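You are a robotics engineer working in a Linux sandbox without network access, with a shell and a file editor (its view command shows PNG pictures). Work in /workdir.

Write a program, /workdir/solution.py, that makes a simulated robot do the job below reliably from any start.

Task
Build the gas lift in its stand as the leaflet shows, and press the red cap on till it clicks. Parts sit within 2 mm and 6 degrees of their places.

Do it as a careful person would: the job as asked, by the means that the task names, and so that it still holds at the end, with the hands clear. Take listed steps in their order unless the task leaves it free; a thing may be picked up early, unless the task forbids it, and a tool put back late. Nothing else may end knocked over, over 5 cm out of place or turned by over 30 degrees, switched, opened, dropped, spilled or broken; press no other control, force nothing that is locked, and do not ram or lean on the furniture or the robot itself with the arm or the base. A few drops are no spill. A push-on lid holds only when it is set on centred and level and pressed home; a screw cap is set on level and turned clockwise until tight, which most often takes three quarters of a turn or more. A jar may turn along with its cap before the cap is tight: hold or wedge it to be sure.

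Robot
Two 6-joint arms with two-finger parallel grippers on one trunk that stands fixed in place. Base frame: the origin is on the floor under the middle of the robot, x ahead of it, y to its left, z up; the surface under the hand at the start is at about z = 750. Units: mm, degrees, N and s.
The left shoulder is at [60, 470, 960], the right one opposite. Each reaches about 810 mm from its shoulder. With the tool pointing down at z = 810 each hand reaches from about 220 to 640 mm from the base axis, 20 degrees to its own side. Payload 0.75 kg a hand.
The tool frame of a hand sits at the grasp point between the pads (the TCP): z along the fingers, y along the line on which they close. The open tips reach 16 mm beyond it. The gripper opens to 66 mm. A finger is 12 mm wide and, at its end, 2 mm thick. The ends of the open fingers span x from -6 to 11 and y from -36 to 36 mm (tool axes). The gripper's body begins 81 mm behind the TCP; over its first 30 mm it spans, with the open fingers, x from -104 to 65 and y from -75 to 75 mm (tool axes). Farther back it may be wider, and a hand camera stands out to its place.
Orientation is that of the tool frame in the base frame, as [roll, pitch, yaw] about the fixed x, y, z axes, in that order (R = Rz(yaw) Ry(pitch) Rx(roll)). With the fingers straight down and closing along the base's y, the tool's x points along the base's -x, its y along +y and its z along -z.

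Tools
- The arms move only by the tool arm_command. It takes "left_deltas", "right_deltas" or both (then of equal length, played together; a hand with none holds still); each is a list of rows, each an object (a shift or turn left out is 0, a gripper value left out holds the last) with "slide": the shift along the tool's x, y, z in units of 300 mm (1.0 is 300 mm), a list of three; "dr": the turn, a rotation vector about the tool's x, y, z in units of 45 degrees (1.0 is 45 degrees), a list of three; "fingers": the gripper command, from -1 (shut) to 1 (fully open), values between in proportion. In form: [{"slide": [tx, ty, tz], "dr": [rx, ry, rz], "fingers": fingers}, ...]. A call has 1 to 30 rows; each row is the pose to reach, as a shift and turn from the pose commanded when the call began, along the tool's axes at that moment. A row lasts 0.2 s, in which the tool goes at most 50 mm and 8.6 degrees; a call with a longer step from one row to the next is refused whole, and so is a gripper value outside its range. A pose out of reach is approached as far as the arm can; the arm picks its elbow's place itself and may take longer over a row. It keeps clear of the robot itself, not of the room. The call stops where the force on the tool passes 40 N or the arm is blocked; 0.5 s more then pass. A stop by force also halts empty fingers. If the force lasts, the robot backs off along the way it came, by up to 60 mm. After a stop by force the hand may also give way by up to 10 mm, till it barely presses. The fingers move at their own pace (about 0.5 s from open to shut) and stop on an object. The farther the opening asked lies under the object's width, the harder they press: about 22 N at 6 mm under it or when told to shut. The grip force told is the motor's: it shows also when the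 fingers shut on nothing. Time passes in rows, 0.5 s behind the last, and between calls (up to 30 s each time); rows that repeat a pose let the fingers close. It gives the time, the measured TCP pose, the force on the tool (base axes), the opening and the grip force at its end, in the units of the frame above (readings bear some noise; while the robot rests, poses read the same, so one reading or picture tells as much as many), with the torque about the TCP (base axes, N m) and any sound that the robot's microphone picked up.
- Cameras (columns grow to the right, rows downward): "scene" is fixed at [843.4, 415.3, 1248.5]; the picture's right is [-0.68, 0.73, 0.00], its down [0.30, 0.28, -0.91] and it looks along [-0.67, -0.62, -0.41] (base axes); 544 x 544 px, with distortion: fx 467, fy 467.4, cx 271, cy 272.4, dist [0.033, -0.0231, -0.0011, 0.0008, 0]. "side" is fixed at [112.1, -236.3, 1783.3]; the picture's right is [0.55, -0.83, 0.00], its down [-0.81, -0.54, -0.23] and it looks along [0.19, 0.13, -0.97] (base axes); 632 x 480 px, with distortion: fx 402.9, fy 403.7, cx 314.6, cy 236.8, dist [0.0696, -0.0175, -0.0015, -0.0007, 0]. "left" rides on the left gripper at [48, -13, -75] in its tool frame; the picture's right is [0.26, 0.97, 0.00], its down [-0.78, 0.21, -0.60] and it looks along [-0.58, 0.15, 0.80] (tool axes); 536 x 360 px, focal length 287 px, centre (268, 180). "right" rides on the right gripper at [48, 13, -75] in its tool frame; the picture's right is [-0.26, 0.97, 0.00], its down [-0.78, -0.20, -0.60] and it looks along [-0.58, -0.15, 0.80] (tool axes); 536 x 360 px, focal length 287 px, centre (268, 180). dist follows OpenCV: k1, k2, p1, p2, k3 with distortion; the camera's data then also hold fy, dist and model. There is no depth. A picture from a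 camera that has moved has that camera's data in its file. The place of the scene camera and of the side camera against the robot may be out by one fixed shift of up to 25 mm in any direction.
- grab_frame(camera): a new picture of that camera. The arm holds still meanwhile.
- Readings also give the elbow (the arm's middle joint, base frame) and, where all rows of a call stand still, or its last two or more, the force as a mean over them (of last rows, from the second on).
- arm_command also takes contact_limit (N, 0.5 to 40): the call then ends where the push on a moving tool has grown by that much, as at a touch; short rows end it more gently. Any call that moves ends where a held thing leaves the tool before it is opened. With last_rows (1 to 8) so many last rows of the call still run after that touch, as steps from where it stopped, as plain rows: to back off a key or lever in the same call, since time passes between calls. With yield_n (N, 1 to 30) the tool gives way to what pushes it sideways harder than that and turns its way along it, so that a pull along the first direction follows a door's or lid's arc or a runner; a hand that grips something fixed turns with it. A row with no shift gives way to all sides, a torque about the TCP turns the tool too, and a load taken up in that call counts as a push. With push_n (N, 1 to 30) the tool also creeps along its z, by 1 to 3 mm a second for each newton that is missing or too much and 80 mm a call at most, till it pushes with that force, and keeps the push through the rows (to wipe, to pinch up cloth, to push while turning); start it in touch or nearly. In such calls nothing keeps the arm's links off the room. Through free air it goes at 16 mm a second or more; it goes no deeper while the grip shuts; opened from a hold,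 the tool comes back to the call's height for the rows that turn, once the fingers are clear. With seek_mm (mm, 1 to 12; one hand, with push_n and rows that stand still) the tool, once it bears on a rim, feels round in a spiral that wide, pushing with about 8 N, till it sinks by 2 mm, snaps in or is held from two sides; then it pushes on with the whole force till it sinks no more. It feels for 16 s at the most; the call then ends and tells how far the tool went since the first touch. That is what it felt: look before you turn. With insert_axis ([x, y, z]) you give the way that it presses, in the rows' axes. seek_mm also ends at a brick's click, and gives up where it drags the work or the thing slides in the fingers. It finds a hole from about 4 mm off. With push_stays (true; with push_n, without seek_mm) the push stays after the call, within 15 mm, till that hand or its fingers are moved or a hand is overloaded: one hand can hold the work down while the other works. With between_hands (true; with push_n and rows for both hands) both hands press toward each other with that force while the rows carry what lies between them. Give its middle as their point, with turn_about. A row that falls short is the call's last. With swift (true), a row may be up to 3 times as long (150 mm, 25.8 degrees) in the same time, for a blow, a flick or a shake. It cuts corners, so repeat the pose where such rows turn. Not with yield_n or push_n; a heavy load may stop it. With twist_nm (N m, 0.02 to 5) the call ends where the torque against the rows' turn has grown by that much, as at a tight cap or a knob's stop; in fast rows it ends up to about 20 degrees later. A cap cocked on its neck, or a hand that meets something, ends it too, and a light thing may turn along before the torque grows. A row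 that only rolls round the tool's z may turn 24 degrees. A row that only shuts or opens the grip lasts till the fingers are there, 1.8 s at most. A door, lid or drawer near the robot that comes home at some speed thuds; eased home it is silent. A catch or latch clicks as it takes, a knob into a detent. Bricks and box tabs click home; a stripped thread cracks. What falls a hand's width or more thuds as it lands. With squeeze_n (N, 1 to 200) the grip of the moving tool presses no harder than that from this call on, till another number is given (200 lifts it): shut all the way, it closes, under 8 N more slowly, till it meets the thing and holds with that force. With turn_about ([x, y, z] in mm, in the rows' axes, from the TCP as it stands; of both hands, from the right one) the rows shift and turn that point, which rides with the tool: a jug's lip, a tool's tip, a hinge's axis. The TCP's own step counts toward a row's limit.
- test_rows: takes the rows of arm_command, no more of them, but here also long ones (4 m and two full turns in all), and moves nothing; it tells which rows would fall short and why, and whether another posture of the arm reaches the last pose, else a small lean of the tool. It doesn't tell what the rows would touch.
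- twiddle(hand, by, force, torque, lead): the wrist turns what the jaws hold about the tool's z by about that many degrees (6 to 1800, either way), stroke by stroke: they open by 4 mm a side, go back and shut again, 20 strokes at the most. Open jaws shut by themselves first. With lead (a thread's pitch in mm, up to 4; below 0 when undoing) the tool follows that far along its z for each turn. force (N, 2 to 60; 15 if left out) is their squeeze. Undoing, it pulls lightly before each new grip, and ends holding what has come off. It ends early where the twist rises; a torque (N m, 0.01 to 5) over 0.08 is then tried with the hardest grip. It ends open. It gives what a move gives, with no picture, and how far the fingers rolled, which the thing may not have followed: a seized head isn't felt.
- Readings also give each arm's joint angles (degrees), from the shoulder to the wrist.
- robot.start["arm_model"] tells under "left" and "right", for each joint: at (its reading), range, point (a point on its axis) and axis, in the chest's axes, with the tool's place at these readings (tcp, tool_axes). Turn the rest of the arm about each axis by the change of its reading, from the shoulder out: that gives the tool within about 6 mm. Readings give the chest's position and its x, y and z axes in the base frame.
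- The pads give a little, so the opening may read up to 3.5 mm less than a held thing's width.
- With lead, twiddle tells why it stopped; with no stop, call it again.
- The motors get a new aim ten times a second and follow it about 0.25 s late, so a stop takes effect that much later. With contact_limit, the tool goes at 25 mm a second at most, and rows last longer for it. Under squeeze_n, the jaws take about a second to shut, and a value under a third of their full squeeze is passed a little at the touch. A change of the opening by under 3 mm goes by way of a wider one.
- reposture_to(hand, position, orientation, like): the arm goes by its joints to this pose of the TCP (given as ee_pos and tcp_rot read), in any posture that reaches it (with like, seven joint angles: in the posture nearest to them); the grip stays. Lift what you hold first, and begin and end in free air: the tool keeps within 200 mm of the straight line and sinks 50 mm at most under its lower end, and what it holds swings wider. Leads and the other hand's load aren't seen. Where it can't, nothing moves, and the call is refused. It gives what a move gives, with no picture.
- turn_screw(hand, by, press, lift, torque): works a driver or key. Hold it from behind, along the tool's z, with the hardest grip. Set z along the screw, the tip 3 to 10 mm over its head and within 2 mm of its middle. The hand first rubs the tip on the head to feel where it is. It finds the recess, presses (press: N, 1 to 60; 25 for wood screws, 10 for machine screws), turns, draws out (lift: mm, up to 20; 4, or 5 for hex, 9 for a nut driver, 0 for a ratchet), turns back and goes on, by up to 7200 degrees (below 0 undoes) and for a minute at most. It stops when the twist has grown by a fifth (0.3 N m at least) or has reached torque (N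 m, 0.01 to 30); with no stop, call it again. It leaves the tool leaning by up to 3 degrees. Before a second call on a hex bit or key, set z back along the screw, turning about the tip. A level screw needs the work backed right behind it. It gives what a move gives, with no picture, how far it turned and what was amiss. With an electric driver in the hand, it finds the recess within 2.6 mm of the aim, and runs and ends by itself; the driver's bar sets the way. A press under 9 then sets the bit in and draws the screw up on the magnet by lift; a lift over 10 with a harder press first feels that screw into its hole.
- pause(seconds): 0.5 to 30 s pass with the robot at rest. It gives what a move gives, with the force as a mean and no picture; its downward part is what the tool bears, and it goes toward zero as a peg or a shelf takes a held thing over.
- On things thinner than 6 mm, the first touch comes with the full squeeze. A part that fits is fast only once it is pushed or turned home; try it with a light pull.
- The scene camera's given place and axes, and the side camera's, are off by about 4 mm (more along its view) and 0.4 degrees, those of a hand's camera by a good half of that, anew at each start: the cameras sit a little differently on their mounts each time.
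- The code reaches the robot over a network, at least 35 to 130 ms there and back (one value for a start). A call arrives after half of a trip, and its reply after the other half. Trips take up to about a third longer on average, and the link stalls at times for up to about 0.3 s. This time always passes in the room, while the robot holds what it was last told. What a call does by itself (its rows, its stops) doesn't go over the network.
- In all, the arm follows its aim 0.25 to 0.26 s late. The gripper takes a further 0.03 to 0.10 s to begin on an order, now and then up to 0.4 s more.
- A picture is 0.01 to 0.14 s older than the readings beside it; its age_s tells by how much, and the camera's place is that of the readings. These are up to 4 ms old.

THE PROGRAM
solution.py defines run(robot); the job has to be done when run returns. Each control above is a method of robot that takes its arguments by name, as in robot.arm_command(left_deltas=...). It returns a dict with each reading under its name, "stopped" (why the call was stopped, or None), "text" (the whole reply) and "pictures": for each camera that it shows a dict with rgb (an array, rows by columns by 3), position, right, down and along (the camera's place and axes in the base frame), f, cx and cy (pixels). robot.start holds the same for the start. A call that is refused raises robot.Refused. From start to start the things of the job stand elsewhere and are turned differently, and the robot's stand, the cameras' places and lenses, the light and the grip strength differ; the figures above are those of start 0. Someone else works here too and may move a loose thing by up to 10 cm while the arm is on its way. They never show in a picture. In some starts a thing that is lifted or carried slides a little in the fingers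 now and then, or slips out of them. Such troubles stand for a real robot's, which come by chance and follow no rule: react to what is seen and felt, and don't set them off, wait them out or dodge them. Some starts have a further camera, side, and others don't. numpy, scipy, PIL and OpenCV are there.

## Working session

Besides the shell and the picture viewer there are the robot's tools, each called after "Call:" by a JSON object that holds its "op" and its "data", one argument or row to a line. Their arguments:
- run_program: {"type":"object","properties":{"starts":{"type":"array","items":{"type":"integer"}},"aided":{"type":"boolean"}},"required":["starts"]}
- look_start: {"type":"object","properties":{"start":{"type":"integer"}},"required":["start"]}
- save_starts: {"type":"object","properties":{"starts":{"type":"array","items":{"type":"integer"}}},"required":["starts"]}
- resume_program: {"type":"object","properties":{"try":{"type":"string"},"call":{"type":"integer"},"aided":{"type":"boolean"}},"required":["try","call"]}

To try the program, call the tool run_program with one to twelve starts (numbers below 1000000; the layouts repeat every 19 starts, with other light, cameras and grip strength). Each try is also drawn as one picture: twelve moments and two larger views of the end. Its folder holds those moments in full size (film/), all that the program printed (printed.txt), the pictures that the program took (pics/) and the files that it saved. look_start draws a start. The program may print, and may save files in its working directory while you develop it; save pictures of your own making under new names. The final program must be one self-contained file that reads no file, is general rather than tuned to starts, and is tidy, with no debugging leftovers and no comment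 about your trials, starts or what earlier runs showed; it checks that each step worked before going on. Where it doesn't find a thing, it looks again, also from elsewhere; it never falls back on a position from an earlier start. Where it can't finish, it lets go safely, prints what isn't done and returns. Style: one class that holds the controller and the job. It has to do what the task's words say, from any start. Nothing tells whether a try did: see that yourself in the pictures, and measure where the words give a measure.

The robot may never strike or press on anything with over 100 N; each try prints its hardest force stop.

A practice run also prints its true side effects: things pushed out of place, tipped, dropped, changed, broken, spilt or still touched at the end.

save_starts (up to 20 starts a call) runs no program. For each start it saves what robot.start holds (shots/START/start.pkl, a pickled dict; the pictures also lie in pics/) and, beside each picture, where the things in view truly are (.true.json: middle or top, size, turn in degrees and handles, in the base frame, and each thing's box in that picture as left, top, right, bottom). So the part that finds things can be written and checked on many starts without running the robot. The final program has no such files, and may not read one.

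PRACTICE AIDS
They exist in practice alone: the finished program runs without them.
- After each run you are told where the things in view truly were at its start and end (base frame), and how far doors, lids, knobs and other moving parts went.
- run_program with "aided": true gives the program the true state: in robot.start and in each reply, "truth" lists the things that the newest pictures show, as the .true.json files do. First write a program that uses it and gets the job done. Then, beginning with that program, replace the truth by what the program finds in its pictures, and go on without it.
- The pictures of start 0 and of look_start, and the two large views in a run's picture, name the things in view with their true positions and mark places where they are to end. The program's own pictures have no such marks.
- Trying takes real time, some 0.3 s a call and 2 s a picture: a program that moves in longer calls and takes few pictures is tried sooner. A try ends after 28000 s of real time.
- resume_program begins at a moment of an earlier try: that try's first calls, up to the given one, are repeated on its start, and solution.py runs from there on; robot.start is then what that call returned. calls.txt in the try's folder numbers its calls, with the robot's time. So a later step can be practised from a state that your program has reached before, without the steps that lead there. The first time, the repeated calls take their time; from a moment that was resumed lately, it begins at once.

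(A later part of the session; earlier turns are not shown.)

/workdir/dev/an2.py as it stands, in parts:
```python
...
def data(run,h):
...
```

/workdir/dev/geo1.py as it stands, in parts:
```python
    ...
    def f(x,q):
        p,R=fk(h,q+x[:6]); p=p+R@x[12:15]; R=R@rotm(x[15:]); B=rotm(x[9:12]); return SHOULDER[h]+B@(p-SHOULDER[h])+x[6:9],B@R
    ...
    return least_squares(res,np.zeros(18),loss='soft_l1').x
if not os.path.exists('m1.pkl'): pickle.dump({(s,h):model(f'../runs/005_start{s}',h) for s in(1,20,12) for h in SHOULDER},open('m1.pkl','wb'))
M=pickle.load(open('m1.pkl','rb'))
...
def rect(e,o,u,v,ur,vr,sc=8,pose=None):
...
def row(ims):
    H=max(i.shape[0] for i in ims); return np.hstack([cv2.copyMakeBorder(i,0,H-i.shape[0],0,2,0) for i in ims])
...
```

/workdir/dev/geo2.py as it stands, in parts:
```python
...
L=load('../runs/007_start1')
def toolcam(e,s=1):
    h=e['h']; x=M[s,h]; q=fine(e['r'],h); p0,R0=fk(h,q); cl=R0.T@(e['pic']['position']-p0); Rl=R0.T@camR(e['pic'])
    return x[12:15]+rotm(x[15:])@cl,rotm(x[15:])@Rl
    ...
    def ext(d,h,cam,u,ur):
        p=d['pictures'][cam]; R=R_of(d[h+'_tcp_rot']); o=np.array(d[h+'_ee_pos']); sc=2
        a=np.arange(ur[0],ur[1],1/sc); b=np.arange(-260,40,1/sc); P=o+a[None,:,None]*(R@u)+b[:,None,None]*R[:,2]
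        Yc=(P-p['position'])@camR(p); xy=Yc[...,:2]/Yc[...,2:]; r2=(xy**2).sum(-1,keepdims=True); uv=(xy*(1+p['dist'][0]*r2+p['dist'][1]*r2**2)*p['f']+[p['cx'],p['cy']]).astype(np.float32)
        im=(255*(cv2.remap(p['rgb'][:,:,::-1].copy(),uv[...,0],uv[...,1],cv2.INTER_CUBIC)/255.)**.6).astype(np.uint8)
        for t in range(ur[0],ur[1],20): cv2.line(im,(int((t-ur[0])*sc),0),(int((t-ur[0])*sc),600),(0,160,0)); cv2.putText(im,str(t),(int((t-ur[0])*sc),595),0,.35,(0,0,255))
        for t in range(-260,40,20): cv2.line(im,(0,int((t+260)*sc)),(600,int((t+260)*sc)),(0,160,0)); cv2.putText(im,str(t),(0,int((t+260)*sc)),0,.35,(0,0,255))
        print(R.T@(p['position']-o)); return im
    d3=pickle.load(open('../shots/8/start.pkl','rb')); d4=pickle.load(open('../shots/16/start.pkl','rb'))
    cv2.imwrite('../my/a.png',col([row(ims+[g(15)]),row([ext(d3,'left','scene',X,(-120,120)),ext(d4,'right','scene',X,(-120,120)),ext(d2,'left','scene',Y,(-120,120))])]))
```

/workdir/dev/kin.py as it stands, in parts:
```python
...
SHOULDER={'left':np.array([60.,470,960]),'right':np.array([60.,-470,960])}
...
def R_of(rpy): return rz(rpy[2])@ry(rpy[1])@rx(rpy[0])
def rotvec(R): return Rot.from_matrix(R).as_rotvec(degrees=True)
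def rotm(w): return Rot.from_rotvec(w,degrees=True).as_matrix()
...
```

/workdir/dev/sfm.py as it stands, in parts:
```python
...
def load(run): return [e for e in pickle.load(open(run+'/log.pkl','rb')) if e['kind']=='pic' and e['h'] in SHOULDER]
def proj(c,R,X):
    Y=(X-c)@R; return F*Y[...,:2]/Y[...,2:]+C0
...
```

View /workdir/my/a.png

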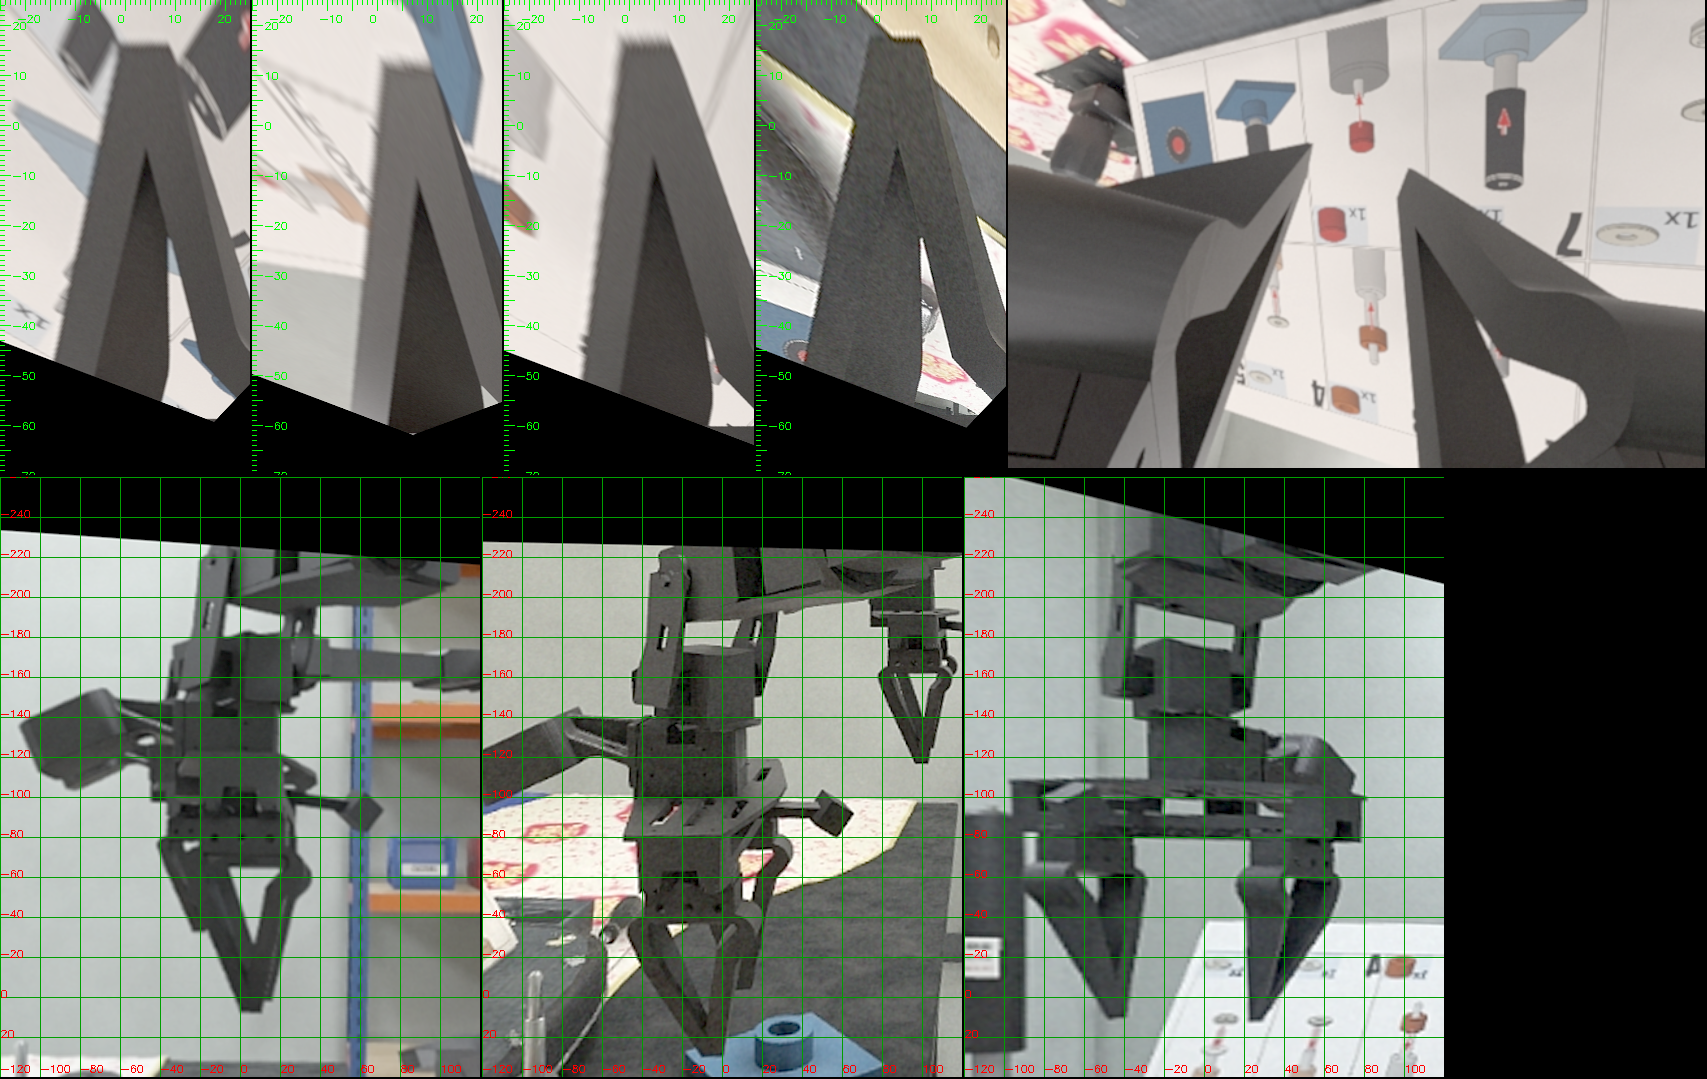

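```bash
cd /workdir/dev; cat > geo3.py <<'E'
from geo2 import *
np.set_printoptions(suppress=True,precision=2,linewidth=200)
items=[]; cams={}
for s in(1,20,12):
    Ls=load(f'../runs/005_start{s}')
    for h in SHOULDER:
        E=[e for e in Ls if e['h']==h]; tc=[toolcam(e,s) for e in E]
        cams[s,h]=(np.mean([t[0] for t in tc],0),Rot.from_matrix([t[1] for t in tc]).mean().as_matrix())
        items.append(((s,h),65.9,np.mean([e['pic']['rgb'].mean(2) for e in E],0)))
for i in(14,15,16): items.append(((1,'left'),L[i]['r']['left_gripper_width'],L[i]['pic']['rgb'].mean(2)))
for i in(20,21,22): items.append(((1,'right'),L[i]['r']['right_gripper_width'],L[i]['pic']['rgb'].mean(2)))
keys=list(cams)
# params: gap, slope, xa, xb, xa2, xb2, th0, th2, ztip
f0=np.array([.8,0,-1,9,-12,24,2,26,16.])
def lines(f,w,s):
    y=lambda z:s*(w/2+f[0]+f[1]*(16-z)/60)
    A=[f[2],y(16),f[8]];B=[f[3],y(16),f[8]];A2=[f[4],y(-44),-44];Bo=[f[3],y(16)+s*f[6],f[8]];B2=[f[5],y(-44)+s*f[7],-44]
    return [(np.array(a),np.array(b),t) for a,b,t in((A,A2,np.linspace(.05,.95,30)),(A,B,np.linspace(.2,.8,8)),(Bo,B2,np.linspace(.05,.85,30)))]
def cam(x,k):
    i=9+6*keys.index(k); return cams[k][0]+x[i:i+3],rotm(x[i+3:i+6])@cams[k][1]
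x=np.r_[f0,np.zeros(36)]
for rng in(14,8,4,3):
    ms=[]
    for k,w,im in items:
        c,R=cam(x,k)
        for s in(1,-1):
            for li,(a,b,t) in enumerate(lines(x,w,s)):
                if li<2 and s*c[1]>w/2-6: continue
                P=a+t[:,None]*(b-a); uv=proj(c,R,P); d=uv[-1]-uv[0]; n=np.array([-d[1],d[0]])/np.linalg.norm(d)
                mid=proj(c,R,np.array([5,s*(w/2+3),-5.])); n*=np.sign((uv.mean(0)-mid)@n)
                ss=np.arange(-rng-1,rng+1.01,.1); S=uv[:,None]+ss[:,None]*n; v=map_coordinates(gaussian_filter(im,.7),[S[...,1],S[...,0]],order=3,cval=np.nan); g=v[:,20:]-v[:,:-20]
                ok=np.isfinite(g).all(1); g=np.nan_to_num(g); ok&=g.max(1)>15
                ms.append((k,w,s,li,ok,(uv+ss[g.argmax(1)+10][:,None]*n)[ok],n))
    def res(x,raw=False):
        o=[]
        for k,w,s,li,ok,m,n in ms:
            a,b,t=lines(x,w,s)[li]; o.append((proj(*cam(x,k),a+t[ok,None]*(b-a))-m)@n)
        o=np.concatenate(o)
        return o if raw else np.r_[o,x[9:]*np.tile([1.4,1.4,1.4,8,8,4],6),(x[:9]-f0)*[.1,.1,.1,.1,.1,.1,1,.1,2]]
    x=least_squares(res,x,loss='soft_l1').x; print(x[:9],np.median(abs(res(x,True))))
for k in keys: c,R=cam(x,k); print(k,c,c-cams[k][0],rotvec(R@cams[k][1].T),np.array2string(R.T[[0,2]].ravel(),precision=4))
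for h in SHOULDER:
    o=[]
    for s in range(19):
        d=pickle.load(open(f'../shots/{s}/start.pkl','rb')); R=R_of(d[h+'_tcp_rot']); p=d['pictures'][h]; o.append(np.r_[R.T@(p['position']-d[h+'_ee_pos']),R.T@p['right'],R.T@p['along']])
    print(h,np.array2string(np.mean(o,0),precision=4),np.array2string(np.std(o,0),precision=4))
# sag and friction
for s in(1,12):
  for h in SHOULDER:
    D=data(f'../runs/005_start{s}',h); g=np.array([d[3] for d in D]); sg=np.array([d[4] for d in D]); er=np.array([d[5] for d in D]); o=[]
    for j in range(6):
        A=np.c_[g[:,j],sg[:,j]]; c=np.linalg.lstsq(A,er[:,j],rcond=None)[0]; o.append([*c,np.std(er[:,j]-A@c)])
    print(s,h,*np.array(o).T,g.mean(0))
X=pickle.load(open('../runs/005_start1/sfm.pkl','rb'))['X']; P=X[(X[:,0]>600)&(X[:,0]<850)&(abs(X[:,1]-40)<200)&(X[:,2]>845)]
print('leaflet',least_squares(lambda c:P[:,0]-c[0]-c[1]*(P[:,2]-830),[620,.5],loss='cauchy').x)
L5=load('../runs/005_start1'); X=np.array([1.,0,0]);Y=np.array([0,1.,0])
G=lambda im:(255*(im/255.)**.6).astype(np.uint8)
def tp(e,z,xr,yr,sc=1.5):
    im=G(rect(e,[0,0,z],X,Y,xr,yr,sc)); im[:25]=0; im[:,:40]=0
    for t in range(xr[0],xr[1],20): cv2.line(im,(int((t-xr[0])*sc),0),(int((t-xr[0])*sc),900),(0,120,0)); cv2.putText(im,str(t),(int((t-xr[0])*sc),12),0,.35,(0,255,255))
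    for t in range(yr[0],yr[1],40): cv2.putText(im,str(t),(0,int((yr[1]-t)*sc)),0,.35,(0,255,255))
    return im
cv2.imwrite('../my/a.png',row([tp(L[-3],833,(80,240),(-500,-100)),tp(L[-2],833,(80,240),(-400,0)),tp(L[-1],833,(80,240),(-100,300)),tp(L[24],815,(480,720),(-250,150)),tp(L5[9],815,(480,720),(-20,380))]))
E
python3 geo3.py
```

```text
[ -0.08   5.16  -1.5    8.11 -21.66  20.04   2.15  24.3   16.12] 0.12510044879811305
[ -0.01   6.03  -1.65   8.08 -23.4   20.16   2.11  22.57  16.25] 0.10449568966345629
[ -0.01   6.06  -1.64   8.08 -23.44  20.18   2.09  22.47  16.26] 0.10177870684736562
[ -0.01   6.05  -1.65   8.09 -23.43  20.16   2.06  22.52  16.26] 0.10017036890056974
(1, 'left') [ 48.35 -12.7  -74.86] [-0.59  0.02  0.82] [-0.07  0.06 -0.24] [ 0.2609  0.9654 -0.0029 -0.5734  0.1574  0.804 ]
(1, 'right') [ 47.6   10.54 -76.72] [ 0.4   0.26 -0.48] [ 0.15 -0.05  0.  ] [-0.2567  0.9665  0.0037 -0.5736 -0.1554  0.8042]
(20, 'left') [ 50.22 -15.1  -75.9 ] [-0.41  0.03  1.02] [-0.02  0.02  0.02] [ 0.2566  0.9665  0.0004 -0.5786  0.1533  0.8011]
(20, 'right') [ 50.73  14.04 -79.38] [ 0.38  0.43 -1.43] [ 0.09 -0.01  0.01] [-0.2565  0.9665 -0.0029 -0.578  -0.151   0.8019]
(12, 'left') [ 48.63 -13.12 -75.61] [ 0.43 -0.1  -0.05] [-0.04 -0.04 -0.01] [ 0.2568  0.9665 -0.0043 -0.5785  0.1573  0.8004]
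(12, 'right') [ 47.17  13.86 -72.8 ] [-0.19  0.21 -0.76] [0.06 0.01 0.13] [-0.2585  0.966  -0.0005 -0.577  -0.154   0.8021]
left [ 47.7294 -12.6997 -74.3156   0.2564   0.9666  -0.0002  -0.5767   0.1531   0.8025] [0.4484 0.4414 0.1151 0.0009 0.0003 0.0008 0.0007 0.001  0.0006]
right [ 47.6452  12.5891 -74.3966  -0.2557   0.9668  -0.0002  -0.5766  -0.1524   0.8027] [0.4668 0.413  0.1612 0.0009 0.0003 0.0011 0.0006 0.0011 0.0004]
1 left [ 0.    0.13  0.18  0.69  0.52 -8.02] [-0.17 -0.56 -0.43 -0.17 -0.14 -0.42] [0.19 0.3  0.31 0.39 0.25 0.49] [ 0.    5.84  3.98 -0.    0.15  0.  ]
1 right [0.   0.13 0.15 0.31 0.31 8.42] [-0.26 -0.41 -0.45 -0.09 -0.08 -0.25] [0.24 0.23 0.28 0.24 0.26 0.34] [ 0.    4.84  3.95 -0.03  0.13  0.  ]
12 left [  0.     0.14   0.13   1.89   0.39 -10.61] [-0.19 -0.47 -0.42 -0.01 -0.13 -0.31] [0.33 0.35 0.4  0.4  0.26 0.5 ] [ 0.    5.49  3.98 -0.    0.16  0.  ]
12 right [0.   0.14 0.15 0.36 0.63 9.83] [-0.23 -0.64 -0.47 -0.11 -0.15 -0.36] [0.13 0.26 0.47 0.3  0.34 0.3 ] [ 0.    6.48  4.   -0.02  0.16 -0.  ]
leaflet [622.54   0.58]
```

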